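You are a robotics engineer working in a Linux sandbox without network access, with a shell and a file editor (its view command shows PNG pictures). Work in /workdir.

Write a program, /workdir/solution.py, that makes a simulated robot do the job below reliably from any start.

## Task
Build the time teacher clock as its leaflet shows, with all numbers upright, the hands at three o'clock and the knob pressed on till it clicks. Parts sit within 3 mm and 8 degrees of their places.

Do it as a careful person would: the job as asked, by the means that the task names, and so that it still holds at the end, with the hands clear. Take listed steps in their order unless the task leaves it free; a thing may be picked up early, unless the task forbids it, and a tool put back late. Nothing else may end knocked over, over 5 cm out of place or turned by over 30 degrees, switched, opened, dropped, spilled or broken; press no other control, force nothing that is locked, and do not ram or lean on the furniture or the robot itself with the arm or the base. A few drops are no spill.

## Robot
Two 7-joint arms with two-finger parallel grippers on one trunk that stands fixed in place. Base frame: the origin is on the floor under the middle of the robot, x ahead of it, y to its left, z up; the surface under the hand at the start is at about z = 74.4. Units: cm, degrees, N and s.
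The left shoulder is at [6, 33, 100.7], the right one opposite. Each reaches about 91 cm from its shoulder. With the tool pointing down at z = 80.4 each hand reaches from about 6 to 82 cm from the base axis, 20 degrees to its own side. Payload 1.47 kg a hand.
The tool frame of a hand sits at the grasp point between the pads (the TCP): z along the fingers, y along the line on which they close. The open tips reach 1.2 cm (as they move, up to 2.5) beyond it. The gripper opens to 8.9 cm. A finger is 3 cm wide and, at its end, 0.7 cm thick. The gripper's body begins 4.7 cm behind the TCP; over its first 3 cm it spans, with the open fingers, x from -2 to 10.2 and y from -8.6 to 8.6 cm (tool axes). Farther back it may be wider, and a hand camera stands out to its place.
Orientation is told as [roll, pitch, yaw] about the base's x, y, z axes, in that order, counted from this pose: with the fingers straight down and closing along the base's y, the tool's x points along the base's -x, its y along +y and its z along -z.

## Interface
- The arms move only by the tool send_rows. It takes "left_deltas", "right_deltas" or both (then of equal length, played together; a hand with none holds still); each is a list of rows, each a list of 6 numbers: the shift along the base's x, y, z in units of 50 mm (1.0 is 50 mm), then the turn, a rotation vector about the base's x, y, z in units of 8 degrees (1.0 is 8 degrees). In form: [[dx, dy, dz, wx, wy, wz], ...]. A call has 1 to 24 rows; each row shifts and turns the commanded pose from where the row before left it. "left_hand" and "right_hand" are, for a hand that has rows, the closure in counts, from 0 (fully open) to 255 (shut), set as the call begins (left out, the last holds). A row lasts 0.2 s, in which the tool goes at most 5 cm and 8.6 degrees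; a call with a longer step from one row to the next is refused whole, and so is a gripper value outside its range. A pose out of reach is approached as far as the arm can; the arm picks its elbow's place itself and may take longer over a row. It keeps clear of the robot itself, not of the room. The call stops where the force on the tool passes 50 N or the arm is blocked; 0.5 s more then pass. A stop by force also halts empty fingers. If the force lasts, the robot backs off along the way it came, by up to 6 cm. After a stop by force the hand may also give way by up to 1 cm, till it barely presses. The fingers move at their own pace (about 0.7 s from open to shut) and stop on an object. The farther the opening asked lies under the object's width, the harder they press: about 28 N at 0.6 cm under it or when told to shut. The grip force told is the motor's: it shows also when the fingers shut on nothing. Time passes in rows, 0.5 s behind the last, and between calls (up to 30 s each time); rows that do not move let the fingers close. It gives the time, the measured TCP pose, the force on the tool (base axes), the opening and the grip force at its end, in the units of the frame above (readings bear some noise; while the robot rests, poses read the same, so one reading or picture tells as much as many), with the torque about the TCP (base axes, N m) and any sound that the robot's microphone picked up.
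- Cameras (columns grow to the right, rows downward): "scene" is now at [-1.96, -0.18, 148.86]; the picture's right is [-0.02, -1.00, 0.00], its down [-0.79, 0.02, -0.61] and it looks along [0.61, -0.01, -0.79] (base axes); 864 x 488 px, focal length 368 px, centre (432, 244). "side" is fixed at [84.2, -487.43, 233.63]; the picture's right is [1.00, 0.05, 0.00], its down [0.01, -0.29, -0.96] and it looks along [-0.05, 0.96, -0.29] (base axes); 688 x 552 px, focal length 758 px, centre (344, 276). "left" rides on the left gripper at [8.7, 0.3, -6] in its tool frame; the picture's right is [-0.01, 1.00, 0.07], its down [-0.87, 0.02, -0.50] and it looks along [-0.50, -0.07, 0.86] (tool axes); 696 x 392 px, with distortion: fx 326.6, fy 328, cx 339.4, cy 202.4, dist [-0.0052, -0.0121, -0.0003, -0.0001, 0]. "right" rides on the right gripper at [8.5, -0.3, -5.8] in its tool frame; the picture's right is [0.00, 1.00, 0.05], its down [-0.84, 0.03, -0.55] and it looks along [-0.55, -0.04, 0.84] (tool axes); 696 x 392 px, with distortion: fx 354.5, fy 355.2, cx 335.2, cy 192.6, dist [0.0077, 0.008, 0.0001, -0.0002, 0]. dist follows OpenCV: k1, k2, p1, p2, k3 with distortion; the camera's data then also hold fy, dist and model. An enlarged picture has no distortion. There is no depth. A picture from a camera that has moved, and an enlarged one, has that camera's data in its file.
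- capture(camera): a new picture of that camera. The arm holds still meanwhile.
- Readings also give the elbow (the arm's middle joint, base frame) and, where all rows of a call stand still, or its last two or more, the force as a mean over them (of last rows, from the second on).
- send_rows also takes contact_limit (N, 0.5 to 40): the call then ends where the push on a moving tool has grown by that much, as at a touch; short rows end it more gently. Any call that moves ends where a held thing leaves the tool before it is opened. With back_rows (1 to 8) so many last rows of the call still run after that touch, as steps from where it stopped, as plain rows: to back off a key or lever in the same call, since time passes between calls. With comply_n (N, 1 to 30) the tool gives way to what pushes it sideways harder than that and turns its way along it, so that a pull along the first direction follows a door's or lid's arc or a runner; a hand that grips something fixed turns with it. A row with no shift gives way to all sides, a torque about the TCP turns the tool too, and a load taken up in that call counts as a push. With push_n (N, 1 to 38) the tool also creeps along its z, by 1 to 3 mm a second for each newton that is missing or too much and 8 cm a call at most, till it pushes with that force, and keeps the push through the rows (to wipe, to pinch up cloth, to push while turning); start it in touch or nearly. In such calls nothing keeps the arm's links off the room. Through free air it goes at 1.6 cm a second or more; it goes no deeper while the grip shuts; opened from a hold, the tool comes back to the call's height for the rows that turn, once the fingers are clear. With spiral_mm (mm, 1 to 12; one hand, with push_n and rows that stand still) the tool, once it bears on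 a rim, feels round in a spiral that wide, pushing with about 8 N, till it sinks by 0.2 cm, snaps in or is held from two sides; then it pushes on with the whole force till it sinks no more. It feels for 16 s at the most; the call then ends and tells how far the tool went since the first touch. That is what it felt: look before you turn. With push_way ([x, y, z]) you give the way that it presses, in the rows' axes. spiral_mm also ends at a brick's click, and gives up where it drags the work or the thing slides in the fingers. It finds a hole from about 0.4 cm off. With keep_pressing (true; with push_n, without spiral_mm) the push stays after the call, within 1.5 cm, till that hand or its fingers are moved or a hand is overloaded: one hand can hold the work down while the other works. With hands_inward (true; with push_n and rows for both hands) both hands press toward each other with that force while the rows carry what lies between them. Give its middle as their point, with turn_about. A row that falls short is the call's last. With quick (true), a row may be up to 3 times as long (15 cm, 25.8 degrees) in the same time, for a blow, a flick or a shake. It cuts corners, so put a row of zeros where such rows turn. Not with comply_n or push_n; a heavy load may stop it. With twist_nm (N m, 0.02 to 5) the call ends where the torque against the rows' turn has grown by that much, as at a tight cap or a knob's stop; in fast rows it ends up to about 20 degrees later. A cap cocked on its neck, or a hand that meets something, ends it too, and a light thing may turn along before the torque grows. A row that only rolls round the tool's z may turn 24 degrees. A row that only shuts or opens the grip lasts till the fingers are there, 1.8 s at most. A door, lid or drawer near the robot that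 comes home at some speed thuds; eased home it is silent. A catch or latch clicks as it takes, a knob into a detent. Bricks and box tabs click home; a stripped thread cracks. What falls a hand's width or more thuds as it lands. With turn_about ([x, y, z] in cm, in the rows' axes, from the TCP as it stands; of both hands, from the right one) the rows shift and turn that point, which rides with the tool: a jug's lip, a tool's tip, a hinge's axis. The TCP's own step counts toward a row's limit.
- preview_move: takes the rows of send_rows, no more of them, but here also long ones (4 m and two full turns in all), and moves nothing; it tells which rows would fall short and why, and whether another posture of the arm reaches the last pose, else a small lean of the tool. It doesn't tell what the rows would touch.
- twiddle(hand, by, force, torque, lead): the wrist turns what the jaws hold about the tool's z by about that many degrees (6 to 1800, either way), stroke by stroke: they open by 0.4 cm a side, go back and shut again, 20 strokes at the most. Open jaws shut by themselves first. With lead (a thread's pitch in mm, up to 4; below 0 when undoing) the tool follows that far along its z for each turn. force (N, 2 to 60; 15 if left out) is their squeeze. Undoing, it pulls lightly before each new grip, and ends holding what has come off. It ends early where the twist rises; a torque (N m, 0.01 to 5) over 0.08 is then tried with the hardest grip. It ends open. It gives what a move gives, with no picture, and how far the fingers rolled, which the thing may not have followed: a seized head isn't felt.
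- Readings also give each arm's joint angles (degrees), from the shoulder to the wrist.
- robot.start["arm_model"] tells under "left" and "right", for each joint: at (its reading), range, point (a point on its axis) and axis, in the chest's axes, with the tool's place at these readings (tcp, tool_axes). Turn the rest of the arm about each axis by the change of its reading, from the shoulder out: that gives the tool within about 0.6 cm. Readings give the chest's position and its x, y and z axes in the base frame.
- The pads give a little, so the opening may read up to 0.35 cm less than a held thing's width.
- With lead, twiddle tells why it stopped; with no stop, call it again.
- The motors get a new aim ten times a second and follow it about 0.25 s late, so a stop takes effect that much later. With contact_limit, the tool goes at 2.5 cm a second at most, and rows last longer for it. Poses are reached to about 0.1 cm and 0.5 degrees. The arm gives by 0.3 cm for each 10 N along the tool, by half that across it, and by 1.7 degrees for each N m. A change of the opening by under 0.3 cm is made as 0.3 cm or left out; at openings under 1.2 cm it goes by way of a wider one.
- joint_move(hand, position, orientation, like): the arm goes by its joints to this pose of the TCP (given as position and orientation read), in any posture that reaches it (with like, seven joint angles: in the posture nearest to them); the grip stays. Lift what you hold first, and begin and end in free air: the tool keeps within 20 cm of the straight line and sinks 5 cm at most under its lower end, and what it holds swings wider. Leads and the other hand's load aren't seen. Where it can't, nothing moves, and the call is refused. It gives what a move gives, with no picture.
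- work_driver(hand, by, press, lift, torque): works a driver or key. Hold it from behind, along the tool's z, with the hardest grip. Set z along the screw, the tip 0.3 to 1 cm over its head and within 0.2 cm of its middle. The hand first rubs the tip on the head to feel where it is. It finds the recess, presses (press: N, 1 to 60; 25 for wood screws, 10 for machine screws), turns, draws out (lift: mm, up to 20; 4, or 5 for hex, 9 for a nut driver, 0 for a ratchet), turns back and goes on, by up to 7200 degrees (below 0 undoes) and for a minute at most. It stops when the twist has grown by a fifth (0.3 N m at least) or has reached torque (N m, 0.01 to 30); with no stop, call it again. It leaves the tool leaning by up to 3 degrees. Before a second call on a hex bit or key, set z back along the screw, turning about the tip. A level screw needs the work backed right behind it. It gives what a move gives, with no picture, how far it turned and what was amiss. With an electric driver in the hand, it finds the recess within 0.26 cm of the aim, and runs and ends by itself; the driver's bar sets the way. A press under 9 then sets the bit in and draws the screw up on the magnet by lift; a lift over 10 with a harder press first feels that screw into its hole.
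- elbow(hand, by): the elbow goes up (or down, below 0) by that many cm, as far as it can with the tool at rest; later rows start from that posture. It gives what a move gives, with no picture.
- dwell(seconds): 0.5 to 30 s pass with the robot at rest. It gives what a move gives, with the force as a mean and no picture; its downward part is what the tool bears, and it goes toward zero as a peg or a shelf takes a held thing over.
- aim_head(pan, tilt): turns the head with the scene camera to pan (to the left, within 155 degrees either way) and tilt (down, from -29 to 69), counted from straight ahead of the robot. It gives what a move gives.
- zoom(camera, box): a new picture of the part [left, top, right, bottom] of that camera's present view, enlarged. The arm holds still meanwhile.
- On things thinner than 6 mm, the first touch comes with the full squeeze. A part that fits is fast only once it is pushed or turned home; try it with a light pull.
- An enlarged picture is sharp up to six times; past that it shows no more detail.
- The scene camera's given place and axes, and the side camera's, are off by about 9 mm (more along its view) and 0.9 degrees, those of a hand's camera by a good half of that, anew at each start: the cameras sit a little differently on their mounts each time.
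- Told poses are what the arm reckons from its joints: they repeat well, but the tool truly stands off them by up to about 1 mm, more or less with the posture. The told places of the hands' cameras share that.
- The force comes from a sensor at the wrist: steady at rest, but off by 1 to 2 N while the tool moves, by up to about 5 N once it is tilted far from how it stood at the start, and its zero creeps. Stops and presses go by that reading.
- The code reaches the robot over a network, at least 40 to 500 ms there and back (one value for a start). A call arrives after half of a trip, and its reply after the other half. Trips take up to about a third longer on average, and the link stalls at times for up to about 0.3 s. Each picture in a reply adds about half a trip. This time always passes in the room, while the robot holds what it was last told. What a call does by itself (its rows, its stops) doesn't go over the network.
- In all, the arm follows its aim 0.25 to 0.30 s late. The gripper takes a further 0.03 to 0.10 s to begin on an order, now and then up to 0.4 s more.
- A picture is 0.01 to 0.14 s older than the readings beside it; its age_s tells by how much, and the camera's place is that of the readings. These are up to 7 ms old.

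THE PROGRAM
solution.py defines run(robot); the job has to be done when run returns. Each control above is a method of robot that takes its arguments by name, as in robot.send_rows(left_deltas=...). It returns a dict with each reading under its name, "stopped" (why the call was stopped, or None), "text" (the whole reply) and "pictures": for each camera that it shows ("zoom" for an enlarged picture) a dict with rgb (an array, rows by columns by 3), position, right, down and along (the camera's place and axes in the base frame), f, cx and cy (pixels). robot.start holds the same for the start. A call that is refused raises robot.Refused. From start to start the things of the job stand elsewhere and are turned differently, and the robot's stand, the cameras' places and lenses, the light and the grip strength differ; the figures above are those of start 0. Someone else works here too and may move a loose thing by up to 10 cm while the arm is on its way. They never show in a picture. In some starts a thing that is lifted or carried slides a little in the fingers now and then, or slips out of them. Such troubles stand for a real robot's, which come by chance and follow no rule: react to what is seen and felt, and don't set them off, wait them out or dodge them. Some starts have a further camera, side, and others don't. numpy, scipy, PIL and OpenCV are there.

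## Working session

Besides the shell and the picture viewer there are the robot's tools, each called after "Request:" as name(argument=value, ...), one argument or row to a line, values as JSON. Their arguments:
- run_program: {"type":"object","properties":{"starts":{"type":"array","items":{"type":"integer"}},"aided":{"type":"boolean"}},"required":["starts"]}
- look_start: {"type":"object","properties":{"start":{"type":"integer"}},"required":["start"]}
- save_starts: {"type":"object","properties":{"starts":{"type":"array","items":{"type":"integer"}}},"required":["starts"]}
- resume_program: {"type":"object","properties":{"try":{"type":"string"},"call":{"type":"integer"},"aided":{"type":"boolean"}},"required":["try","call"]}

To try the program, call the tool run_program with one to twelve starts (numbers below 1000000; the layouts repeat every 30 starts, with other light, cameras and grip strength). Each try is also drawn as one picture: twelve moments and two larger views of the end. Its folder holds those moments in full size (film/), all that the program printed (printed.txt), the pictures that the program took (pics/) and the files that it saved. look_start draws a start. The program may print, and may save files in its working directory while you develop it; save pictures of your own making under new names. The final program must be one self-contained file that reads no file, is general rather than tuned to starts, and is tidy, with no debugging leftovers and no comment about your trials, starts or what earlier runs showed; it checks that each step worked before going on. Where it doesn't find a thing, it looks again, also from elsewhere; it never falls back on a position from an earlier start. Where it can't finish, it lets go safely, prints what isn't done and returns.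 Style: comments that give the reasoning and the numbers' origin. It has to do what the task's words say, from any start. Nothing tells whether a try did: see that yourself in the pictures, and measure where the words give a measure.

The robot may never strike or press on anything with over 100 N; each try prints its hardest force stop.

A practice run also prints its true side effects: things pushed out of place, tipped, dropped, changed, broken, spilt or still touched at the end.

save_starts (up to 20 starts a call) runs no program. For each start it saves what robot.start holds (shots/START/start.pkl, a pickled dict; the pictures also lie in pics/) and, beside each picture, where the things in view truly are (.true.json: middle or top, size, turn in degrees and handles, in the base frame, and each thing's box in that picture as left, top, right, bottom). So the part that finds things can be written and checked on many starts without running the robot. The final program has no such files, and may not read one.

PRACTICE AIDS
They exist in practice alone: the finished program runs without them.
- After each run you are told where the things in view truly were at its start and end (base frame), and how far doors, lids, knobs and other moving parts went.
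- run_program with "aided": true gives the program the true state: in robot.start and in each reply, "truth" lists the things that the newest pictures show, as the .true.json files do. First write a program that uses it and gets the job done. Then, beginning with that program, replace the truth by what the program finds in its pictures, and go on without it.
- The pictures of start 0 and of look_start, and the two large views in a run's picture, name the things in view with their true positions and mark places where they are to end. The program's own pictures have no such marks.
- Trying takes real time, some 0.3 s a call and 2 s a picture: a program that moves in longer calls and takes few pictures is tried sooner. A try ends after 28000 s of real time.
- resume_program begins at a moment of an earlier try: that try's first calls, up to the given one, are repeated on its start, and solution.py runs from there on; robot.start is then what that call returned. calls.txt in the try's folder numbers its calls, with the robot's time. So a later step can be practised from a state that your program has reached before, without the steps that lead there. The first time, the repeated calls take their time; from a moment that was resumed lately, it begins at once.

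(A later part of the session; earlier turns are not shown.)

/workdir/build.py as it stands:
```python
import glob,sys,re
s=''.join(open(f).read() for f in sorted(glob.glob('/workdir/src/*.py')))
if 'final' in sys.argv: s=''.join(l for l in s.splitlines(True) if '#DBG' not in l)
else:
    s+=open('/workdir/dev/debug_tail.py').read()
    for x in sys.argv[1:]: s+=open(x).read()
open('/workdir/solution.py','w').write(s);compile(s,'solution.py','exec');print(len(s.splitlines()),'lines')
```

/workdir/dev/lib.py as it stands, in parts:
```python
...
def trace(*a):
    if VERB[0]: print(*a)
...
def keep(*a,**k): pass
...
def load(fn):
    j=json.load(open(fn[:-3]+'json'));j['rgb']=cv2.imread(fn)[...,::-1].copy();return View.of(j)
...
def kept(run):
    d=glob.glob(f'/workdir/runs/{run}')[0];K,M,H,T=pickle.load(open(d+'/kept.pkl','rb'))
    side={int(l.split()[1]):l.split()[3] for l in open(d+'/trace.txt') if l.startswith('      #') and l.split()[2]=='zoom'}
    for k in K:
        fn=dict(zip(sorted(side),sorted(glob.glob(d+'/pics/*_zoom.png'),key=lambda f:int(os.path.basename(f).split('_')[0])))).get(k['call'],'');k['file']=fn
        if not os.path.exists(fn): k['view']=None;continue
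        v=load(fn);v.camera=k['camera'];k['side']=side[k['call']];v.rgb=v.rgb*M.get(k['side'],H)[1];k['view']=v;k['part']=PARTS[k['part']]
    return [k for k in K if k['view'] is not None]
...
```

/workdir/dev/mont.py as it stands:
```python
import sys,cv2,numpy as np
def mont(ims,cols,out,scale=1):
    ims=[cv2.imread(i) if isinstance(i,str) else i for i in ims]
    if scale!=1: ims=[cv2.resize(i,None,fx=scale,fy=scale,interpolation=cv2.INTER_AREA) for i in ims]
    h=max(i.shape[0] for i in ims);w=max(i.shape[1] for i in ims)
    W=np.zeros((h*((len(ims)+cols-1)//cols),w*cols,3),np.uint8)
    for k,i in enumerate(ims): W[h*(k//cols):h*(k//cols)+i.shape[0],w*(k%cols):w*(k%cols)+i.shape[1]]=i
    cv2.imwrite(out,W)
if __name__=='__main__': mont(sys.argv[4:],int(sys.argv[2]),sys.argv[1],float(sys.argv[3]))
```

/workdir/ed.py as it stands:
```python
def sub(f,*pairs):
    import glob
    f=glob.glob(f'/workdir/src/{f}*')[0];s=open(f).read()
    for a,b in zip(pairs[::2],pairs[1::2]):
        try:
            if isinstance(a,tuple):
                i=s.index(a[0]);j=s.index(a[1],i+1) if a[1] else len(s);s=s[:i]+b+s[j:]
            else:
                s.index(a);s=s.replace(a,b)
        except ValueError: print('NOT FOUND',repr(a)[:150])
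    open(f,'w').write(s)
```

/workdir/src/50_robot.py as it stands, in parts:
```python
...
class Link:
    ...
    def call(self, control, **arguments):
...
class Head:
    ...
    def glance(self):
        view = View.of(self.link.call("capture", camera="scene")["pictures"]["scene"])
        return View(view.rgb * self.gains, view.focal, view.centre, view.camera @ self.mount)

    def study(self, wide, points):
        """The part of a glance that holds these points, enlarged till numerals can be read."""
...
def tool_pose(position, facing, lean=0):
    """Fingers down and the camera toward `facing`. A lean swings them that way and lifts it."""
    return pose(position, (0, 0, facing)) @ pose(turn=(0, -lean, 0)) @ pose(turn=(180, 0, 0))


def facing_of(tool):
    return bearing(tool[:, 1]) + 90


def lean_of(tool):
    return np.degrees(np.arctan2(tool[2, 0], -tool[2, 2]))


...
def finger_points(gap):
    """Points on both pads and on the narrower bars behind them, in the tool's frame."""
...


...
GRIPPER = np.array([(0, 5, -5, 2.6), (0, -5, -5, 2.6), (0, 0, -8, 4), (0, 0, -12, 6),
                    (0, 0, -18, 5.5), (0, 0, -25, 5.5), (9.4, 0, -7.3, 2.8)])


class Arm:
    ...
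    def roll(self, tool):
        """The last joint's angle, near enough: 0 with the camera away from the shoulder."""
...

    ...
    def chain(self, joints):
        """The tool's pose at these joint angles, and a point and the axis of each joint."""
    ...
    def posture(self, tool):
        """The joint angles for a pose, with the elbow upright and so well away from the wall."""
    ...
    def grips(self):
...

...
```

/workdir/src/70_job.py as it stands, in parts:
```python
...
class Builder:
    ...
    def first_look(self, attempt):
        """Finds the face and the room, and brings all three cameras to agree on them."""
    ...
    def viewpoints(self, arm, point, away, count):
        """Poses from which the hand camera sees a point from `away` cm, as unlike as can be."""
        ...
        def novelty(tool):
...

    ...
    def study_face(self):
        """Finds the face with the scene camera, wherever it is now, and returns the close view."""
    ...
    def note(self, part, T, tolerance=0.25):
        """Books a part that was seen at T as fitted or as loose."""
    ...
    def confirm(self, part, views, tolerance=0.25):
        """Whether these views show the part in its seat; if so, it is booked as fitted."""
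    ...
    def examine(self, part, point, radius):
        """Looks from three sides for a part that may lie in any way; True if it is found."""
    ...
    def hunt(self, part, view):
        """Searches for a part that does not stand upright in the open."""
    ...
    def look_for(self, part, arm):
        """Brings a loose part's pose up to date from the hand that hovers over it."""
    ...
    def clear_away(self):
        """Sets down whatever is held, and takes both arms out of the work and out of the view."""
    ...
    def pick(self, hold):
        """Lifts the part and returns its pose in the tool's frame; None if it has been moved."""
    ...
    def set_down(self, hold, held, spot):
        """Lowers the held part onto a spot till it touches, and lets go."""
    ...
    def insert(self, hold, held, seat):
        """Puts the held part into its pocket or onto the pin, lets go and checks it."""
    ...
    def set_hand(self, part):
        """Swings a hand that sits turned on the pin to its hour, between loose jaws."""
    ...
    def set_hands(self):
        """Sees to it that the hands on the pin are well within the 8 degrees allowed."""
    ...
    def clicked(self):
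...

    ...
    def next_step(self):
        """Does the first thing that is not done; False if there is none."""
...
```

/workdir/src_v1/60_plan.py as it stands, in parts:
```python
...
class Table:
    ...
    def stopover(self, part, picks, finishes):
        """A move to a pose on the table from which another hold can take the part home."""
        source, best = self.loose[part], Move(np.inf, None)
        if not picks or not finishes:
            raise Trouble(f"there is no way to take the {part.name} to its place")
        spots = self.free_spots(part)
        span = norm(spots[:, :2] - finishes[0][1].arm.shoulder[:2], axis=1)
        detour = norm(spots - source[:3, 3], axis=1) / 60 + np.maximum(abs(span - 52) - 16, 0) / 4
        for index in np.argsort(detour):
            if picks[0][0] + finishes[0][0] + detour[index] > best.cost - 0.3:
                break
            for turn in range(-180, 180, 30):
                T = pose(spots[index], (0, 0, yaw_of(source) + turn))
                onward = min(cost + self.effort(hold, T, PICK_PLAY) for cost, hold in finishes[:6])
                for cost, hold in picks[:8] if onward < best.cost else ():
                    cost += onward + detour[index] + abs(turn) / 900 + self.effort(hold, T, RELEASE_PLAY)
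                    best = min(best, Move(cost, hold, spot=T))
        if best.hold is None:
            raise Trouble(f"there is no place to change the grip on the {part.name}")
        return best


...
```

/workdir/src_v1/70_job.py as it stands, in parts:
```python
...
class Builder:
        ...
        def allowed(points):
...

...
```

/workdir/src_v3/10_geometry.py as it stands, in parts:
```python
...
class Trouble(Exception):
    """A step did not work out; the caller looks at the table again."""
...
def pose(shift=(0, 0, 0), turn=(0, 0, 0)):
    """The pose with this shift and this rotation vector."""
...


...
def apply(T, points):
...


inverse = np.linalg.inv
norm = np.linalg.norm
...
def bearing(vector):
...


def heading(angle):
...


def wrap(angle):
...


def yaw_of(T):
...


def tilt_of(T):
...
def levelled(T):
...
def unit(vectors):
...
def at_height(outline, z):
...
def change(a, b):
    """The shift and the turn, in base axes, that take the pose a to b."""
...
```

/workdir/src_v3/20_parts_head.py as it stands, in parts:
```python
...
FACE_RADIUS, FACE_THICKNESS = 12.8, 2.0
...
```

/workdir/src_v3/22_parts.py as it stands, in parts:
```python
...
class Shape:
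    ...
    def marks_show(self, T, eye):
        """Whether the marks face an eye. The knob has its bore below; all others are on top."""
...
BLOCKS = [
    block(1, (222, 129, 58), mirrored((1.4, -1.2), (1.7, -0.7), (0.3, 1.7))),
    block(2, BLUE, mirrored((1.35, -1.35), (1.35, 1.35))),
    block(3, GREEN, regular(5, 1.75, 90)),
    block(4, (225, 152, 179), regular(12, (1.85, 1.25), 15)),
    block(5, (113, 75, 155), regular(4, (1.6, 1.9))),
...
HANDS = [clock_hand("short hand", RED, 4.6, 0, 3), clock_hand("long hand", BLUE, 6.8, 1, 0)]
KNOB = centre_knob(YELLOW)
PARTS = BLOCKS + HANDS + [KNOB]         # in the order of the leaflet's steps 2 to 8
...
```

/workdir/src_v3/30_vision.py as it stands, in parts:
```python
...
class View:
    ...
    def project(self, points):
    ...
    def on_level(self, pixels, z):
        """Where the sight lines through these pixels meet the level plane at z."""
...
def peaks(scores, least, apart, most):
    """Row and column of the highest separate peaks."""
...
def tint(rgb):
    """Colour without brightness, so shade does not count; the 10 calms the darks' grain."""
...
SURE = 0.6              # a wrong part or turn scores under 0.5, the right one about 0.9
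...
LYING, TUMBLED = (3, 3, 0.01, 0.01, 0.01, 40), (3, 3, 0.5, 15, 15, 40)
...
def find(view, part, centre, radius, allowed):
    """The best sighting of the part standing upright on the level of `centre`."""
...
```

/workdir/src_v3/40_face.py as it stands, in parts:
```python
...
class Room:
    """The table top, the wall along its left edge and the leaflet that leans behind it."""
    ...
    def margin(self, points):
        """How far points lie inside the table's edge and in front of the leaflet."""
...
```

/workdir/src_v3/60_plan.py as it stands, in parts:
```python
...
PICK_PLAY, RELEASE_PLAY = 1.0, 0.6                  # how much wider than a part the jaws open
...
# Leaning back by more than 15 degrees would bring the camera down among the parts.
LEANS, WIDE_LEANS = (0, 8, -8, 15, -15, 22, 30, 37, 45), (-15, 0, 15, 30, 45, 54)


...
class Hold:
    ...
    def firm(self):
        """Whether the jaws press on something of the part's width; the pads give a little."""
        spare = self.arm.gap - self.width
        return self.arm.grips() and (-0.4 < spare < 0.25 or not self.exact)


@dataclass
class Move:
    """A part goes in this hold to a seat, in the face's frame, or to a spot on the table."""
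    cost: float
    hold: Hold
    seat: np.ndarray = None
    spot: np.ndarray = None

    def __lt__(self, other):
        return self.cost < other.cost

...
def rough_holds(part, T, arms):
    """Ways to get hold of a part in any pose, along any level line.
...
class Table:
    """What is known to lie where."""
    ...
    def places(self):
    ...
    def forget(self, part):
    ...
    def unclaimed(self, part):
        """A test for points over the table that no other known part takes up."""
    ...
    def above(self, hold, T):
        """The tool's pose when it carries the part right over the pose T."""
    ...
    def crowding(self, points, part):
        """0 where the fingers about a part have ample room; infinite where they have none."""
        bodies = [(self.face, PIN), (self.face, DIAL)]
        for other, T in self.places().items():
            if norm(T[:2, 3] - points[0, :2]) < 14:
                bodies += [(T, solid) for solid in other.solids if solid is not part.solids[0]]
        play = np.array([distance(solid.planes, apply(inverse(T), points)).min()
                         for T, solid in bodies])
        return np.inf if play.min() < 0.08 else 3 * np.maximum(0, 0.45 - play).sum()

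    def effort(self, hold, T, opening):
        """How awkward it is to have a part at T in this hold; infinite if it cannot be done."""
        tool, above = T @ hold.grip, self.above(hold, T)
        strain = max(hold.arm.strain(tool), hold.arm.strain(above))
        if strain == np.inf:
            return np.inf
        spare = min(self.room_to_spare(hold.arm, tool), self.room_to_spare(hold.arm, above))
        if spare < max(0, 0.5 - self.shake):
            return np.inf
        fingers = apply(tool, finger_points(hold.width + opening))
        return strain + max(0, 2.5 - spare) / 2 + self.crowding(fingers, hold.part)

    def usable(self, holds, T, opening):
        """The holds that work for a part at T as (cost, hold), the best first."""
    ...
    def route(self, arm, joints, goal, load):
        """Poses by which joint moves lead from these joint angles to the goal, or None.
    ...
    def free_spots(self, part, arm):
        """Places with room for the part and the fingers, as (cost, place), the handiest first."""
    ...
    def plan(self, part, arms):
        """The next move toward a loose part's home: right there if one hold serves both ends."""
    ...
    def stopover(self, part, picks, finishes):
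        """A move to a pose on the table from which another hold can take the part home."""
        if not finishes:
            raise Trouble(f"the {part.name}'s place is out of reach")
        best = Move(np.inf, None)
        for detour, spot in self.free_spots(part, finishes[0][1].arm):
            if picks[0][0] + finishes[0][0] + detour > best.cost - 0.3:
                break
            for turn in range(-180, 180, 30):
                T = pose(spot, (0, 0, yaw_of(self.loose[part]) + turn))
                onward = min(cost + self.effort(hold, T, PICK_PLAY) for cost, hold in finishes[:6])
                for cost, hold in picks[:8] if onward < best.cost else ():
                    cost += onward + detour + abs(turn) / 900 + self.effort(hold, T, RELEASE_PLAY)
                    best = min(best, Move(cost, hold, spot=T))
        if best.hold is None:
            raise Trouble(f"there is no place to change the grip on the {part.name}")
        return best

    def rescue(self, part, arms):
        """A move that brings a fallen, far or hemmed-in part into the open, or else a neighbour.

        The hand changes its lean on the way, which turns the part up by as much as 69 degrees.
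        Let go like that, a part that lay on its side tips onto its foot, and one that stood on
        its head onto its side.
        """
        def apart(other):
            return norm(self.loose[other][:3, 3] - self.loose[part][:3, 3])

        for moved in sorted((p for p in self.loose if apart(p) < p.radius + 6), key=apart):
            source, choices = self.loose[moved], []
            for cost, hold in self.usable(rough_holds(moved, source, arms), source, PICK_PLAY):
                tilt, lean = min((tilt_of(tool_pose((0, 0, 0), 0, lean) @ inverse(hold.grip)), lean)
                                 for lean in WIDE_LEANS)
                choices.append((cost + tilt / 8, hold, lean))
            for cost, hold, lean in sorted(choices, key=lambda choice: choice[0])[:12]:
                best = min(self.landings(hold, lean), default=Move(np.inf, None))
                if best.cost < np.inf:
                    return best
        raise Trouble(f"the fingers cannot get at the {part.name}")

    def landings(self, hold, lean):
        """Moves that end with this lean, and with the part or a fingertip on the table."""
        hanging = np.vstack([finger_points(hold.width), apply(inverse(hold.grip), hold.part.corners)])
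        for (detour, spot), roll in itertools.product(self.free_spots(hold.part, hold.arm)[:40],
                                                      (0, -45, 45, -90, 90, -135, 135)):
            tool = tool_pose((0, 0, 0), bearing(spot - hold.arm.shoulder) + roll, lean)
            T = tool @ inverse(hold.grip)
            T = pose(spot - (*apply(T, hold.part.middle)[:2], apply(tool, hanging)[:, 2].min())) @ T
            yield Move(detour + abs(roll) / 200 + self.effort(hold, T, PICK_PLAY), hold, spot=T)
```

View /workdir/pics/a.png

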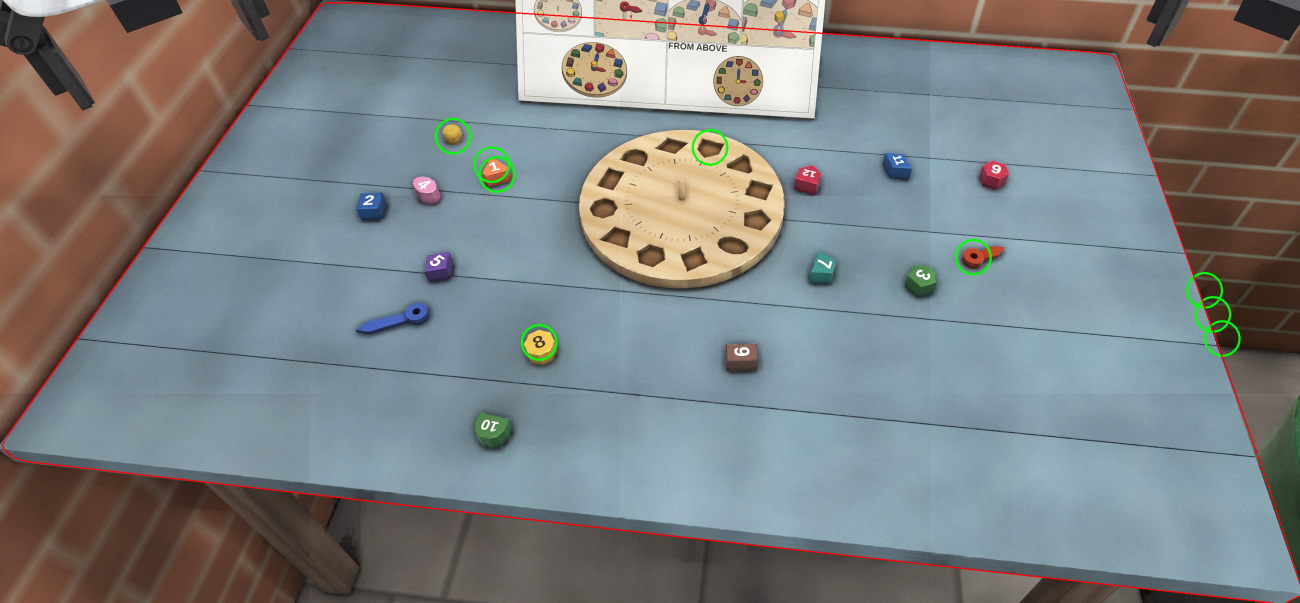

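```bash
cd /workdir && cat > /tmp/e.py <<'E'
import sys;sys.path.insert(0,'/workdir')
from ed import sub
sub('30','peaks(spots.max(0), 0.06, 10, 9)','peaks(spots.max(0), 0.06, 12, 20)')
sub('60',
('''    def unclaimed(self, part):''','''    def above('''),
'''    def unclaimed(self, part, off_face=False):
        """A test for points over the table that no other known part takes up."""
        taken = [(apply(T, solid.corners.mean(0)), 1.8) for other, T in self.places().items()
                 if other is not part for solid in other.solids]
        taken += [(self.face[:3, 3], FACE_RADIUS)] * off_face

        def test(points):
            free = [norm(points[:, :2] - middle[:2], axis=1) > radius for middle, radius in taken]
            return np.all(free + [self.room.margin(points) > 0.5], axis=0)

        return test

''')
sub('70',
('''    def note(self''','''        if seated:'''),
'''    def note(self, part, T, tolerance=0.25):
        """Books a part that was seen at T as fitted or as loose."""
        table = self.table
        table.forget(part)
        off = inverse(table.face @ part.home) @ T
        # Shift, height, tilt and turn. The pin centres what is on it, and what misses the pin
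        # lies 1.6 cm off. Till the knob is pressed it stands high, and a blade may droop.
        limits = {"block": (tolerance, tolerance, 6, 6), "hand": (0.5, 0.5, 15, 181),
                  "knob": (0.4, 1.0, 10, 181)}[part.kind]
        seated = (np.abs([norm(off[:2, 3]), off[2, 3], tilt_of(off), yaw_of(off)]) < limits).all()
''',
'LYING if len(views) == 1 else (3, 3, 0.5, 2, 2, 40)','LYING if len(views) == 1 else TUMBLED',
('''        if best.score > (0.33 if part.kind''','''    def hunt('''),
'''        if best.score < 0.25:
            return False
        middle = apply(best.pose, part.middle)
        if radius > 3 and norm(middle - point) > 3:     # it was at the rim of these views
            return self.examine(part, middle, 3)
        blank = part.kind == "block" and not any(part.marks_show(best.pose, v.eye) for v in views)
        if best.score > (0.36 if blank else 0.5):
            self.note(part, best.pose)
            keep("found", part, views[-1], best.pose)  #DBG
        return part in table.places()

''',
('''    def survey(self):''','''    def look_for('''),
'''    def check_face(self):
        """Finds the face anew, and looks whether the fitted parts are still in their seats."""
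        table = self.table
        view, seats = self.study_face(), dict(table.fitted)
        doubted = [part for part in PARTS if part in seats and not self.confirm(part, [view], 0.35)]
        for part in doubted[::-1]:  # it may only be hidden, as a hand is behind the knob
            self.examine(part, apply(table.face @ part.home, part.middle), 4)
            # Nothing comes off the pin past a part above it, or once the knob has clicked.
            capped = self.clicked() or set(PARTS[PARTS.index(part):]) & set(table.fitted)
            if part.kind != "block" and part not in table.fitted and capped:
                self.note(part, table.face @ seats[part])

    def survey(self):
        """Finds every part that is not fitted anew."""
        table, room = self.table, self.table.room
        before, table.loose = table.loose, {}
        # Strong paints go first and are then ruled out for the others; the plain knob goes last.
        wanted = sorted((part for part in PARTS if part not in table.fitted),
                        key=lambda part: (part is KNOB, -norm(tint(part.paint))))
        if not wanted:
            return
        self.clear_away()
        view = self.head.study(self.head.glance(), at_height(room.top, room.z))
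        for part in wanted:
            seen = find(view, part, np.r_[room.top.mean(0), room.z], 70, table.unclaimed(part, True))
            trace(" survey", part.name, seen.pose[:3, 3].round(1), round(yaw_of(seen.pose)), round(seen.score, 2))  #DBG
            foot = view.on_level(view.project(seen.pose[:3, 3]), table.face[2, 3])
            if seen.score > SURE and norm(foot - table.face[:3, 3]) > FACE_RADIUS:
                table.loose[part] = levelled(seen.pose)
        for part in wanted:
            # A hand or the knob that has moved may have turned over, which only shows close by.
            if part.kind != "block" and part in table.loose and part in before:
                shift, turn = norm(change(before[part], table.loose[part]).reshape(2, 3), axis=1)
                if shift > 0.8 or tilt_of(before[part]) > 1:
                    self.examine(part, apply(table.loose[part], part.middle), 3)
            if part not in table.places():
                self.hunt(part, view)

''',
'''                self.survey()
                if not self.next_step():''','''                self.check_face()
                self.survey()
                if not self.next_step():''',
('''    def set_hands(self):''','''    def clicked('''),
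'''    def set_hands(self):
        """Sees to it that the hands on the pin are well within the 8 degrees allowed."""
        table = self.table

        def astray(part):
            return part in table.fitted and abs(yaw_of(inverse(part.home) @ table.fitted[part])) > 4

        for part in HANDS * 4:      # one may drag the other along
            if astray(part):        # seen from one side only, a droop looks like a turn
                self.examine(part, apply(table.face @ part.home, part.middle), 3)
            if astray(part):
                trace("  SWING", part.name)  #DBG
                self.set_hand(part)
                self.clear_away()
                self.check_face()
        if any(map(astray, HANDS)):
            raise Trouble("the hands do not stay at three o'clock")

''')
sub('70','''                shift, turn = norm(change(before[part], table.loose[part]).reshape(2, 3), axis=1)
                if shift > 0.8 or''','''                shift = norm(before[part][:3, 3] - table.loose[part][:3, 3])
                if shift > 0.8 or''')
E
python3 /tmp/e.py; head -30 dev/t_plan.py; cd dev; cat > t5.py <<'E'
from lib import *
S=pickle.load(open('/workdir/shots/19/start.pkl','rb'))
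class R: start=S
b=Builder(R());M=pickle.load(open('/workdir/runs/019_start19/kept.pkl','rb'));room=Room.__new__(Room);room.__dict__=M[3][0];b.table=Table(room,M[3][1])
for p in [(40,0),(61,27),(66,4),(75,0),(75,-25),(82,30),(55,45),(50,-45)]:
    p=np.r_[p,room.z+.5];out=[]
    for n in (3,4,5):
        arm, tools = max(((arm, b.viewpoints(arm, p, 21, n)) for arm in b.arms),key=lambda way: 100 * len(way[1]) - norm(p - way[0].shoulder))
        s=np.array([unit(apply(T,arm.lens.eye)-p) for T in tools]);H=np.array([heading(a) for a in range(0,360,10)])
        out.append((abs(s@H.T).max(0).min().round(2),(s@H.T).max(0).min().round(2)))
    print(p[:2],np.array(out).tolist(),[(round(arm.roll(T)),round(lean_of(T))) for T in tools])
E
python3 t5.py
```

```text
from lib import *
RM=pickle.load(open('../data/rooms.pkl','rb'))
class Rb: pass
E=np.empty((0,3))
seed=int(sys.argv[1]);rng=np.random.default_rng(seed)
for s in ([int(a) for a in sys.argv[2:]] or RM):
    TR=truth(s);rb=Rb();rb.start=pickle.load(open(f'../shots/{s}/start.pkl','rb'));L=Link(rb);arms=[Arm(L,x) for x in('left','right')]
    R=Room.__new__(Room);R.__dict__=RM[s];tb=Table(R,true_pose(TR['wooden clock face']))
    tb.loose={p:true_pose(TR[n]) for n,p in BYN.items()}
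    if seed:
        rng=np.random.default_rng(seed*100+s)
        P=[tb.loose[p] for p in BLOCKS+[KNOB]];rng.shuffle(P)
        for p,T in zip(BLOCKS+[KNOB],P): tb.loose[p]=T@spin(rng.uniform(0,360))
        for p in HANDS: c=p.corners[:,1].max()/2-.6;tb.loose[p]=tb.loose[p]@pose((0,c,0),(0,0,rng.uniform(0,360)))@pose((0,-c,0))
        tb.face=tb.face@spin(rng.uniform(-25,25))
        for _ in range(200*(seed>=50)):
            F=pose(rng.uniform(6,10)*heading(rng.uniform(-70,70)))@tb.face
            if R.margin(raised(F,-1.5)[:3,3])>13.5 and min(norm(apply(T,p.corners)[:,:2]-F[:2,3],axis=1).min() for p,T in tb.loose.items())>13.3: tb.face=F;print("   moved",F[:2,3].round(),round(R.margin(F[:3,3])),end="");break
    o=[];t0=time.time();at={a:a.rest for a in arms};Q=[];err=[]
    def go(a,T,load=E):
        r=tb.route(a,a.posture(at[a]),T,load);at[a]=T
        for x in r or []: Q.append(a.posture(x));err.append(norm(change(a.chain(Q[-1])[0],x)))
        return ('' if len(r)<3 else f'({len(r)})') if r else 'X'
    for p in PARTS:
        x=''
        for k in range(4):
            try: m=tb.plan(p,arms);h=m.hold
            except Trouble as e: x+='NOWAY '+str(e)+str(tb.loose[p][:2,3]);break
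            q=h.part
            x+=f'{h.arm.side[0]}{lean_of(h.grip):.0f}'+('' if h.exact else 'R')+('' if q is p else 'N')
[40.  0.] [[0.09, -0.01], [0.19, -0.01], [0.37, 0.19]] [(116, -5), (84, 35), (1, -5), (-113, 35), (-147, -5)]
[61. 27.] [[0.17, -0.15], [0.17, 0.08], [0.34, 0.17]] [(-149, -5), (-111, 35), (2, -5), (81, 35), (117, -5)]
[66.  4.] [[0.18, -0.09], [0.18, 0.05], [0.25, 0.14]] [(-149, -5), (-109, 35), (0, -5), (43, 35), (126, 15)]
[75.  0.] [[0.16, -0.11], [0.48, -0.11], [0.48, -0.0]] [(85, -5), (78, 55), (-3, 15), (-76, 35), (-147, -5)]
[ 75. -25.] [[0.12, -0.08], [0.12, 0.06], [0.28, 0.12]] [(126, 15), (41, 35), (-1, -5), (-107, 35), (-148, -5)]
[82. 30.] [[0.19, -0.11], [0.19, -0.04], [0.41, -0.04]] [(-148, -5), (-77, 35), (67, 15), (79, 55), (116, -5)]
[55. 45.] [[0.17, -0.15], [0.34, 0.17], [0.34, 0.17]] [(-149, -5), (2, -5), (83, 35), (116, -5), (158, 35)]
[ 50. -45.] [[0.09, -0.0], [0.19, -0.0], [0.48, 0.19]] [(85, 35), (80, -5), (1, -5), (-114, 35), (-147, -5)]
```

```bash
cd /workdir && cat > /tmp/e.py <<'E'
import sys;sys.path.insert(0,'/workdir')
from ed import sub
sub('70',
'''    def viewpoints(self, arm, point, away, count):
        """Poses from which the hand camera sees a point from `away` cm, as unlike as can be."""
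''','''    def viewpoints(self, arm, point, away, count, all_round=False):
        """Poses from which the hand camera sees a point from `away` cm.

        They differ as much as can be in how the hand is turned, or else in the camera's place.
        """
''',
('''        def novelty(tool):''','''        return sorted(chosen'''),
'''        def unlike(a, b):
            if all_round:
                return norm(apply(a - b, arm.lens.eye))
            return norm([wrap(facing_of(a) - facing_of(b)), 3 * (lean_of(a) - lean_of(b))])

        chosen = choice[:1]
        while len(chosen) < min(count, len(choice)):
            chosen.append(max(choice, key=lambda tool: min(unlike(tool, T) for T in chosen)))
''',
'self.viewpoints(arm, point, 21, 3)','self.viewpoints(arm, point, 21, 4, True)',
'Looks from three sides','Looks from all sides')
E
python3 /tmp/e.py; cd dev; sed -i 's/21, n))/21, n, True))/' t5.py; python3 t5.py
```

```text
[40.  0.] [[0.42, 0.02], [0.55, 0.32], [0.55, 0.32]] [(80, -5), (25, -5), (-24, -5), (-113, 35), (-147, -5)]
[61. 27.] [[0.4, 0.02], [0.54, 0.31], [0.54, 0.31]] [(-149, -5), (-25, -5), (27, -5), (83, -5), (108, 35)]
[66.  4.] [[0.45, 0.2], [0.45, 0.32], [0.45, 0.32]] [(-149, -5), (-25, -5), (54, -5), (100, 15), (117, -5)]
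[75.  0.] [[0.37, -0.0], [0.37, 0.11], [0.37, 0.11]] [(117, -5), (-3, 15), (-40, 35), (-65, 15), (-147, -5)]
[ 75. -25.] [[0.38, 0.17], [0.38, 0.31], [0.41, 0.31]] [(126, 15), (84, -5), (-35, 15), (-55, -5), (-148, -5)]
[82. 30.] [[0.41, -0.0], [0.41, 0.1], [0.41, 0.1]] [(-148, -5), (-77, 35), (-2, 15), (79, 55), (116, -5)]
[55. 45.] [[0.4, 0.02], [0.51, 0.31], [0.51, 0.31]] [(-149, -5), (-24, -5), (26, -5), (84, -5), (110, 35)]
[ 50. -45.] [[0.42, 0.02], [0.55, 0.33], [0.55, 0.33]] [(80, -5), (24, -5), (-24, -5), (-114, 35), (-147, -5)]
```

```bash
cd /workdir && cat > /tmp/e.py <<'E'
import sys;sys.path.insert(0,'/workdir')
from ed import sub
sub('50',
'''                    (0, 0, -18, 5.5), (0, 0, -25, 5.5), (9.4, 0, -7.3, 2.8)])
''','''                    (0, 0, -18, 5.5), (0, 0, -25, 5.5), (9.4, 0, -7.3, 2.8)])
CAMERA_POINTS = GRIPPER[-1, :3] + GRIPPER[-1, 3] * unit(np.array(list(np.ndindex(3, 3, 3))) - 1)
''')
sub('60',
'''LEANS, WIDE_LEANS = (0, 8, -8, 15, -15, 22, 30, 37, 45), (-15, 0, 15, 30, 45, 54)
''','''LEANS, WIDE_LEANS = (0, 8, -8, 15, -15, 22, 30, 37, 45), (-15, 0, 15, 30, 45, 57)
''',
'''        return self.arm.grips() and (-0.4 < spare < 0.25 or not self.exact)
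''','''        return self.arm.grips() and (-0.4 < spare < 0.25 or not self.exact)

    def landing(self, lean):
        """The part's pose, at this lean, when it or a fingertip meets the ground under it."""
        T = tool_pose((0, 0, 0), 0, lean) @ inverse(self.grip)
        hanging = np.vstack([apply(self.grip, finger_points(self.width)), self.part.corners])
        return pose(-np.r_[apply(T, self.part.middle)[:2], apply(T, hanging)[:, 2].min()]) @ T

    def righting(self):
        """The most nearly upright landing. A blade that points down gives the camera room."""
        return min((T for T in map(self.landing, (-54, -46, -38) + WIDE_LEANS)
                    if apply(T @ self.grip, CAMERA_POINTS)[:, 2].min() > 1.2), key=tilt_of)
''',
'if norm(T[:2, 3] - points[0, :2]) < 14:','if norm(T[:2, 3] - points[:, :2], axis=1).min() < 8:',
'''        fingers = apply(tool, finger_points(hold.width + opening))
        return strain + max(0, 2.5 - spare) / 2 + self.crowding(fingers, hold.part)
''','''        points = apply(tool, np.vstack([finger_points(hold.width + opening), CAMERA_POINTS]))
        return strain + max(0, 2.5 - spare) / 2 + self.crowding(points, hold.part)
''',
'''"""0 where the fingers about a part have ample room; infinite where they have none."""''',
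'''"""0 where these points of the hand about a part have ample room; infinite with none."""''',
'''                T = pose(spot, (0, 0, yaw_of(self.loose[part]) + turn))
''','''                T = pose(spot, (0, 0, turn)) @ lying
''',
'''        best = Move(np.inf, None)
        for detour, spot in self.free_spots(part, finishes''','''        source, best = self.loose[part], Move(np.inf, None)
        lying = pose(-np.r_[source[:2, 3], apply(source, part.corners)[:, 2].min()]) @ source
        for detour, spot in self.free_spots(part, finishes''',
'''from which another hold can take the part home."""''','''where one of the holds `finishes` can take the part."""''',
('''    def rescue(self''',None),
'''    def rescue(self, part, arms):
        """A move that brings a fallen, far or hemmed-in part into the open, or else a neighbour.

        The tool changes its lean on the way, which turns the part up by as much as 72 degrees.
        Let go like that, a part that lay on its side tips onto its foot, and one that stood on
        its head onto its side. A clock hand is stood on its point, past upright, and tips over.
        """
        def apart(other):
            return norm(self.loose[other][:3, 3] - self.loose[part][:3, 3])

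        for moved in sorted((p for p in self.loose if apart(p) < p.radius + 6), key=apart):
            holds = rough_holds(moved, self.loose[moved], arms)
            picks = self.usable(holds, self.loose[moved], PICK_PLAY)
            ranked = sorted(picks, key=lambda pick: pick[0] + tilt_of(pick[1].righting()) / 8)
            if moved.kind == "hand" and picks and tilt_of(ranked[0][1].righting()) > 82:
                flips = [(0, hold) for hold in holds if tilt_of(hold.righting()) < 78]
                if flips:
                    return self.stopover(moved, picks, flips[::1 + len(flips) // 6])
            for _, hold in ranked[:12]:
                best = min(self.landings(hold), default=Move(np.inf, None))
                if best.cost < np.inf:
                    return best
        raise Trouble(f"the fingers cannot get at the {part.name}")

    def landings(self, hold):
        """Moves that set the part down on a free spot, as upright as this hold allows."""
        righted = hold.righting()
        for (detour, spot), roll in itertools.product(self.free_spots(hold.part, hold.arm)[:60],
                                                      (0, -45, 45, -90, 90, -135, 135)):
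            T = pose(spot, (0, 0, bearing(spot - hold.arm.shoulder) + roll)) @ righted
            yield Move(detour + abs(roll) / 200 + self.effort(hold, T, PICK_PLAY), hold, spot=T)


''')
E
python3 /tmp/e.py; cd dev; cat > t6.py <<'E'
from lib import *
S=pickle.load(open('/workdir/shots/19/start.pkl','rb'))
class R: start=S
b=Builder(R());M=pickle.load(open('/workdir/runs/019_start19/kept.pkl','rb'));room=Room.__new__(Room);room.__dict__=M[3][0];t=b.table=Table(room,M[3][1])
t.fitted={p:p.home for p in BLOCKS}
for part in HANDS:
  for p,yaw in [((61,27),0),((61,27),90),((70,-25),-90),((75,-25),90),((40,0),180)]:
    t.loose={part:pose((*p,room.z),(0,0,yaw))@pose((0,1.2,0),(-5*(part is HANDS[1]),0,0))@pose((0,-1.2,1),(0,180,0))};o=[];t0=time.time()
    for _ in range(3):
        m=t.plan(part,b.arms);h=m.hold;T=t.loose[part];a=h.arm
        r=t.route(a,a.posture(t.above(h,T)),t.above(h,m.spot),apply(inverse(h.grip),part.corners))
        o.append((a.side[0],round(lean_of(T@h.grip)),round(lean_of(m.spot@h.grip)),'off',round(wrap(facing_of(T@h.grip)-bearing(T[:,1]))),'tilt',round(tilt_of(m.spot)),m.spot[:3,3].round().tolist(),r and len(r),a.posture(m.spot@h.grip).round().astype(int).tolist(),norm(change(a.chain(a.posture(m.spot@h.grip))[0],m.spot@h.grip)).round(1).item()))
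        t.loose[part]=m.spot
        if tilt_of(m.spot)<90: break
    print(part.name[:1],p,yaw,round(time.time()-t0),*o)
E
python3 t6.py
```

```text
s (61, 27) 0 3 ('l', 57, -38, 'off', -20, 'tilt', 85, [55.0, 27.0, 79.0], 2, [7, 55, 0, 62, 0, 100, 0], 0.0)
s (61, 27) 90 4 ('l', -15, 57, 'off', -170, 'tilt', 108, [61.0, 27.0, 79.0], 3, [-16, 46, 1, 90, 52, 79, -138], 0.0) ('l', -15, 57, 'off', -154, 'tilt', 36, [61.0, 27.0, 77.0], 4, [-16, 47, 2, 90, 52, 78, -139], 0.0)
s (70, -25) -90 3 ('l', 57, -38, 'off', -30, 'tilt', 85, [43.0, -0.0, 79.0], 7, [42, 56, 0, 61, 0, 100, 0], 0.0)
s (75, -25) 90 4 ('r', -15, 57, 'off', -20, 'tilt', 108, [70.0, -24.0, 77.0], 4, [28, 68, -2, 55, -51, 86, 127], 0.0) ('r', -15, 57, 'off', -48, 'tilt', 36, [70.0, -24.0, 76.0], 4, [28, 67, -2, 56, -51, 85, 127], 0.0)
s (40, 0) 180 4 ('r', 57, -38, 'off', 20, 'tilt', 85, [40.0, 0.0, 79.0], 3, [44, 50, 0, 72, 0, 96, 0], 0.0)
l (61, 27) 0 1 ('l', 57, -46, 'off', 0, 'tilt', 72, [52.0, 27.0, 81.0], 3, [7, 56, 0, 61, 0, 109, 0], 0.0)
l (61, 27) 90 4 ('l', 0, 0, 'off', -180, 'tilt', 175, [61.0, 30.0, 76.0], 1, [3, 31, 0, 109, 0, 40, 63], 0.0) ('l', 57, -46, 'off', 0, 'tilt', 72, [52.0, 30.0, 81.0], 3, [4, 55, 0, 62, 0, 109, 0], 0.0)
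l (70, -25) -90 1 ('l', 57, -46, 'off', -30, 'tilt', 73, [40.0, 3.0, 80.0], 8, [41, 54, 0, 66, 0, 106, 0], 0.0)
l (75, -25) 90 4 ('r', 0, 0, 'off', -180, 'tilt', 175, [52.0, -15.0, 76.0], 1, [21, 22, 0, 123, 0, 35, 51], 0.0) ('r', 57, -46, 'off', 0, 'tilt', 72, [49.0, -15.0, 81.0], 2, [23, 57, 0, 60, 0, 110, 0], 0.0)
l (40, 0) 180 2 ('r', 57, -46, 'off', 10, 'tilt', 72, [40.0, -3.0, 81.0], 2, [41, 53, 0, 66, 0, 107, 0], 0.0)
```

```bash
cd /workdir && cat > /tmp/e.py <<'E'
import sys;sys.path.insert(0,'/workdir')
from ed import sub
sub('60','(-54, -46, -38) + WIDE','(-50, -44, -30) + WIDE','[:, 2].min() > 1.2), key','[:, 2].min() > 0.7), key',
('''            holds = rough_holds(moved''','''                best = min(self.landings'''),
'''            source = self.loose[moved]
            holds = rough_holds(moved, source, arms)
            picks = self.usable(holds, source, PICK_PLAY)
            if moved.kind == "hand" and tilt_of(source) > 150 and picks:
                flips = [hold for hold in holds if tilt_of(hold.righting()) < 81]
                if flips and not self.usable(flips, source, PICK_PLAY):
                    return self.stopover(moved, picks, [(0, hold) for hold in flips])
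                picks = self.usable(flips, source, PICK_PLAY) or picks
            picks.sort(key=lambda pick: pick[0] + tilt_of(pick[1].righting()) / 8)
            for _, hold in picks[:12]:
''')
E
python3 /tmp/e.py; cd dev; python3 t6.py | cut -c1-200; cat > x2.py <<'E'
def _build(self):
    self.clear_away(); self.first_look(0); self.check_face(); self.survey()
    t=self.table
    def true(part):
        self.link.call("capture",camera="scene")
        return [(x['centre'],x['yaw'],x['tilt']) for x in self.link.readings['truth'] if x['name'].startswith(part.name[:4]) and 'hand' in x['name']]
    for part in HANDS:
        for i in range(5):
            try:
                T=t.loose[part]
                if tilt_of(T)<20: t.loose[part]=T@pose((0,0,1),(0,180,0))
                move=t.plan(part,self.arms);hold=move.hold
                trace("XPLAN",part.name,round(tilt_of(T)),hold.arm.side,round(lean_of(t.loose[hold.part]@hold.grip)),round(lean_of(move.spot@hold.grip)),round(tilt_of(move.spot)))
                held=self.pick(hold)
                if held is not None: self.set_down(hold,held,move.spot)
                self.clear_away()
                trace("XSEEN",part in t.loose and (t.loose[part][:3,3].round(1),round(tilt_of(t.loose[part]))),true(part))
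            except (Trouble,KeyError) as e:
                trace("XTROUBLE",repr(e));self.clear_away();self.survey()
Builder.build=_build
E
cd ..; python3 build.py dev/x2.py
```

```text
s (61, 27) 0 2 ('l', 57, -44, 'off', 10, 'tilt', 79, [52.0, 27.0, 79.0], 3, [7, 55, 0, 65, 0, 104, 0], 0.0)
s (61, 27) 90 4 ('l', 0, 0, 'off', -170, 'tilt', 180, [61.0, 30.0, 76.0], 1, [3, 31, 0, 109, 0, 40, 73], 0.0) ('l', 57, -44, 'off', 10, 'tilt', 79, [52.0, 30.0, 79.0], 3, [4, 54, 0, 66, 0, 103, 0], 0.
s (70, -25) -90 2 ('r', 57, -44, 'off', 0, 'tilt', 79, [52.0, -24.0, 79.0], 6, [11, 56, 0, 62, 0, 105, 0], 0.0)
s (75, -25) 90 5 ('r', 0, 0, 'off', 170, 'tilt', 180, [52.0, -15.0, 76.0], 1, [21, 22, 0, 123, 0, 35, 61], 0.0) ('r', 57, -44, 'off', -10, 'tilt', 79, [49.0, -18.0, 79.0], 3, [19, 53, 0, 69, 0, 102, 0
s (40, 0) 180 3 ('r', 57, -44, 'off', 10, 'tilt', 79, [40.0, 0.0, 79.0], 3, [44, 58, 0, 60, 0, 106, 0], 0.0)
l (61, 27) 0 2 ('l', 57, -50, 'off', 0, 'tilt', 68, [49.0, 27.0, 81.0], 3, [8, 53, 0, 68, 0, 109, 0], 0.0)
l (61, 27) 90 4 ('l', 0, 0, 'off', 160, 'tilt', 175, [61.0, 30.0, 76.0], 1, [3, 31, 0, 109, 0, 40, -77], 0.0) ('l', 57, -50, 'off', -10, 'tilt', 68, [49.0, 30.0, 81.0], 2, [4, 52, 0, 70, 0, 108, 0], 0
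l (70, -25) -90 2 ('l', 57, -44, 'off', -30, 'tilt', 75, [40.0, -0.0, 80.0], 8, [44, 57, 0, 60, 0, 107, 0], 0.0)
l (75, -25) 90 4 ('r', 0, 0, 'off', -180, 'tilt', 175, [52.0, -15.0, 76.0], 1, [21, 22, 0, 123, 0, 35, 21], 0.0) ('r', 57, -50, 'off', -20, 'tilt', 68, [46.0, -15.0, 81.0], 3, [24, 54, 0, 66, 0, 109, 
l (40, 0) 180 3 ('r', 57, -50, 'off', 10, 'tilt', 68, [37.0, 0.0, 81.0], 2, [47, 58, 0, 59, 0, 113, 0], 0.0)
1979 lines
```

Request:
run_program(
  starts=[49,36],
  aided=true,
)

```text
start 49: the program ran to its end; ended at 802 s after 554 calls; force stops 0; side effects: none; picture: runs/020_start49/film.png
truly, at the start (base frame, cm): wooden clock face middle [66.2, 4.5, 77.3], turned 78.0 degrees; number one block middle [42.4, -5.1, 75.8], turned 51.0 degrees; number two block middle [76.5, -26.6, 75.8], turned -80.0 degrees; number three block middle [70.1, -27.6, 75.8], turned 3.0 degrees; number four block middle [48.4, -16.5, 75.8], turned 1.0 degrees; number five block middle [66.7, 41.2, 75.8], turned -120.0 degrees; number six block middle [72.4, -17.4, 75.8], turned 98.0 degrees; number seven block middle [54.3, 32.5, 75.8], turned -176.0 degrees; number eight block middle [70.6, 36.6, 75.8], turned 125.0 degrees; number nine block middle [53.0, 26.6, 75.8], turned -6.0 degrees; number ten block middle [47.5, -37.2, 75.8], turned 139.0 degrees; number eleven block middle [75.7, 28.8, 75.8], turned -16.0 degrees; number twelve block middle [46.0, 34.3, 75.8], turned 38.0 degrees; short clock hand middle [57.3, -14.6, 75.2], turned 11.0 degrees; long clock hand middle [40.9, 14.1, 75.2], turned 61.0 degrees; centre knob middle [65.0, -39.9, 75.6], turned 54.0 degrees
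truly, at the end (base frame, cm): wooden clock face middle [66.2, 4.5, 77.3], turned 78.0 degrees; number one block middle [42.4, -5.1, 75.8], turned 51.0 degrees; number two block middle [76.5, -26.6, 75.8], turned -80.0 degrees; number three block middle [70.1, -27.6, 75.8], turned 3.0 degrees; number four block middle [48.4, -16.5, 75.8], turned 1.0 degrees; number five block middle [66.7, 41.2, 75.8], turned -120.0 degrees; number six block middle [72.4, -17.4, 75.8], turned 98.0 degrees; number seven block middle [54.3, 32.5, 75.8], turned -176.0 degrees; number eight block middle [70.6, 36.6, 75.8], turned 125.0 degrees; number nine block middle [53.0, 26.6, 75.8], turned -6.0 degrees; number ten block middle [47.5, -37.2, 75.8], turned 139.0 degrees; number eleven block middle [75.7, 28.8, 75.8], turned -16.0 degrees; number twelve block middle [46.0, 34.3, 75.8], turned 38.0 degrees; short clock hand middle [35.6, 6.5, 75.2], turned -6.0 degrees; long clock hand middle [37.3, 22.0, 75.7], turned 161.0 degrees; centre knob middle [65.0, -39.9, 75.6], turned 54.0 degrees
The clock is built: all parts are seen in their places and the knob has clicked.
cpu 104 calls 554

start 36: the program ran to its end; ended at 763 s after 509 calls; force stops 0; side effects: none; picture: runs/020_start36/film.png
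truly, at the start (base frame, cm): wooden clock face middle [60.5, -3.2, 76.5], turned -81.0 degrees; number one block middle [35.6, 25.4, 75.0], turned 105.0 degrees; number two block middle [63.8, -33.2, 75.0], turned 109.0 degrees; number three block middle [66.6, -18.5, 75.0], turned 115.0 degrees; number four block middle [64.3, 24.7, 75.0], turned -116.0 degrees; number five block middle [41.6, 9.5, 75.0], turned -45.0 degrees; number six block middle [74.2, -25.2, 75.0], turned 65.0 degrees; number seven block middle [61.4, -39.4, 75.0], turned -167.0 degrees; number eight block middle [47.2, 15.4, 75.0], turned -18.0 degrees; number nine block middle [50.5, -21.3, 75.0], turned -73.0 degrees; number ten block middle [53.9, 15.2, 75.0], turned 114.0 degrees; number eleven block middle [61.6, -20.3, 75.0], turned 121.0 degrees; number twelve block middle [41.4, 0.6, 75.0], turned -89.0 degrees; short clock hand middle [50.2, 30.0, 74.4], turned -62.0 degrees; long clock hand middle [45.2, -37.7, 74.4], turned 57.0 degrees; centre knob middle [60.8, 37.6, 74.8], turned -41.0 degrees
truly, at the end (base frame, cm): wooden clock face middle [60.5, -3.2, 76.5], turned -81.0 degrees; number one block middle [35.6, 25.4, 75.0], turned 105.0 degrees; number two block middle [63.8, -33.2, 75.0], turned 109.0 degrees; number three block middle [66.6, -18.5, 75.0], turned 115.0 degrees; number four block middle [64.3, 24.7, 75.0], turned -116.0 degrees; number five block middle [41.6, 9.5, 75.0], turned -45.0 degrees; number six block middle [74.2, -25.2, 75.0], turned 65.0 degrees; number seven block middle [61.4, -39.4, 75.0], turned -167.0 degrees; number eight block middle [47.2, 15.4, 75.0], turned -18.0 degrees; number nine block middle [50.5, -21.3, 75.0], turned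 -73.0 degrees; number ten block middle [53.9, 15.2, 75.0], turned 114.0 degrees; number eleven block middle [61.6, -20.3, 75.0], turned 121.0 degrees; number twelve block middle [41.4, 0.6, 75.0], turned -89.0 degrees; short clock hand middle [30.7, 5.8, 74.8], turned -134.0 degrees; long clock hand middle [51.4, -45.4, 74.4], turned 66.0 degrees; centre knob middle [60.8, 37.6, 74.8], turned -41.0 degrees
The clock is built: all parts are seen in their places and the knob has clicked.
cpu 89 calls 509
```

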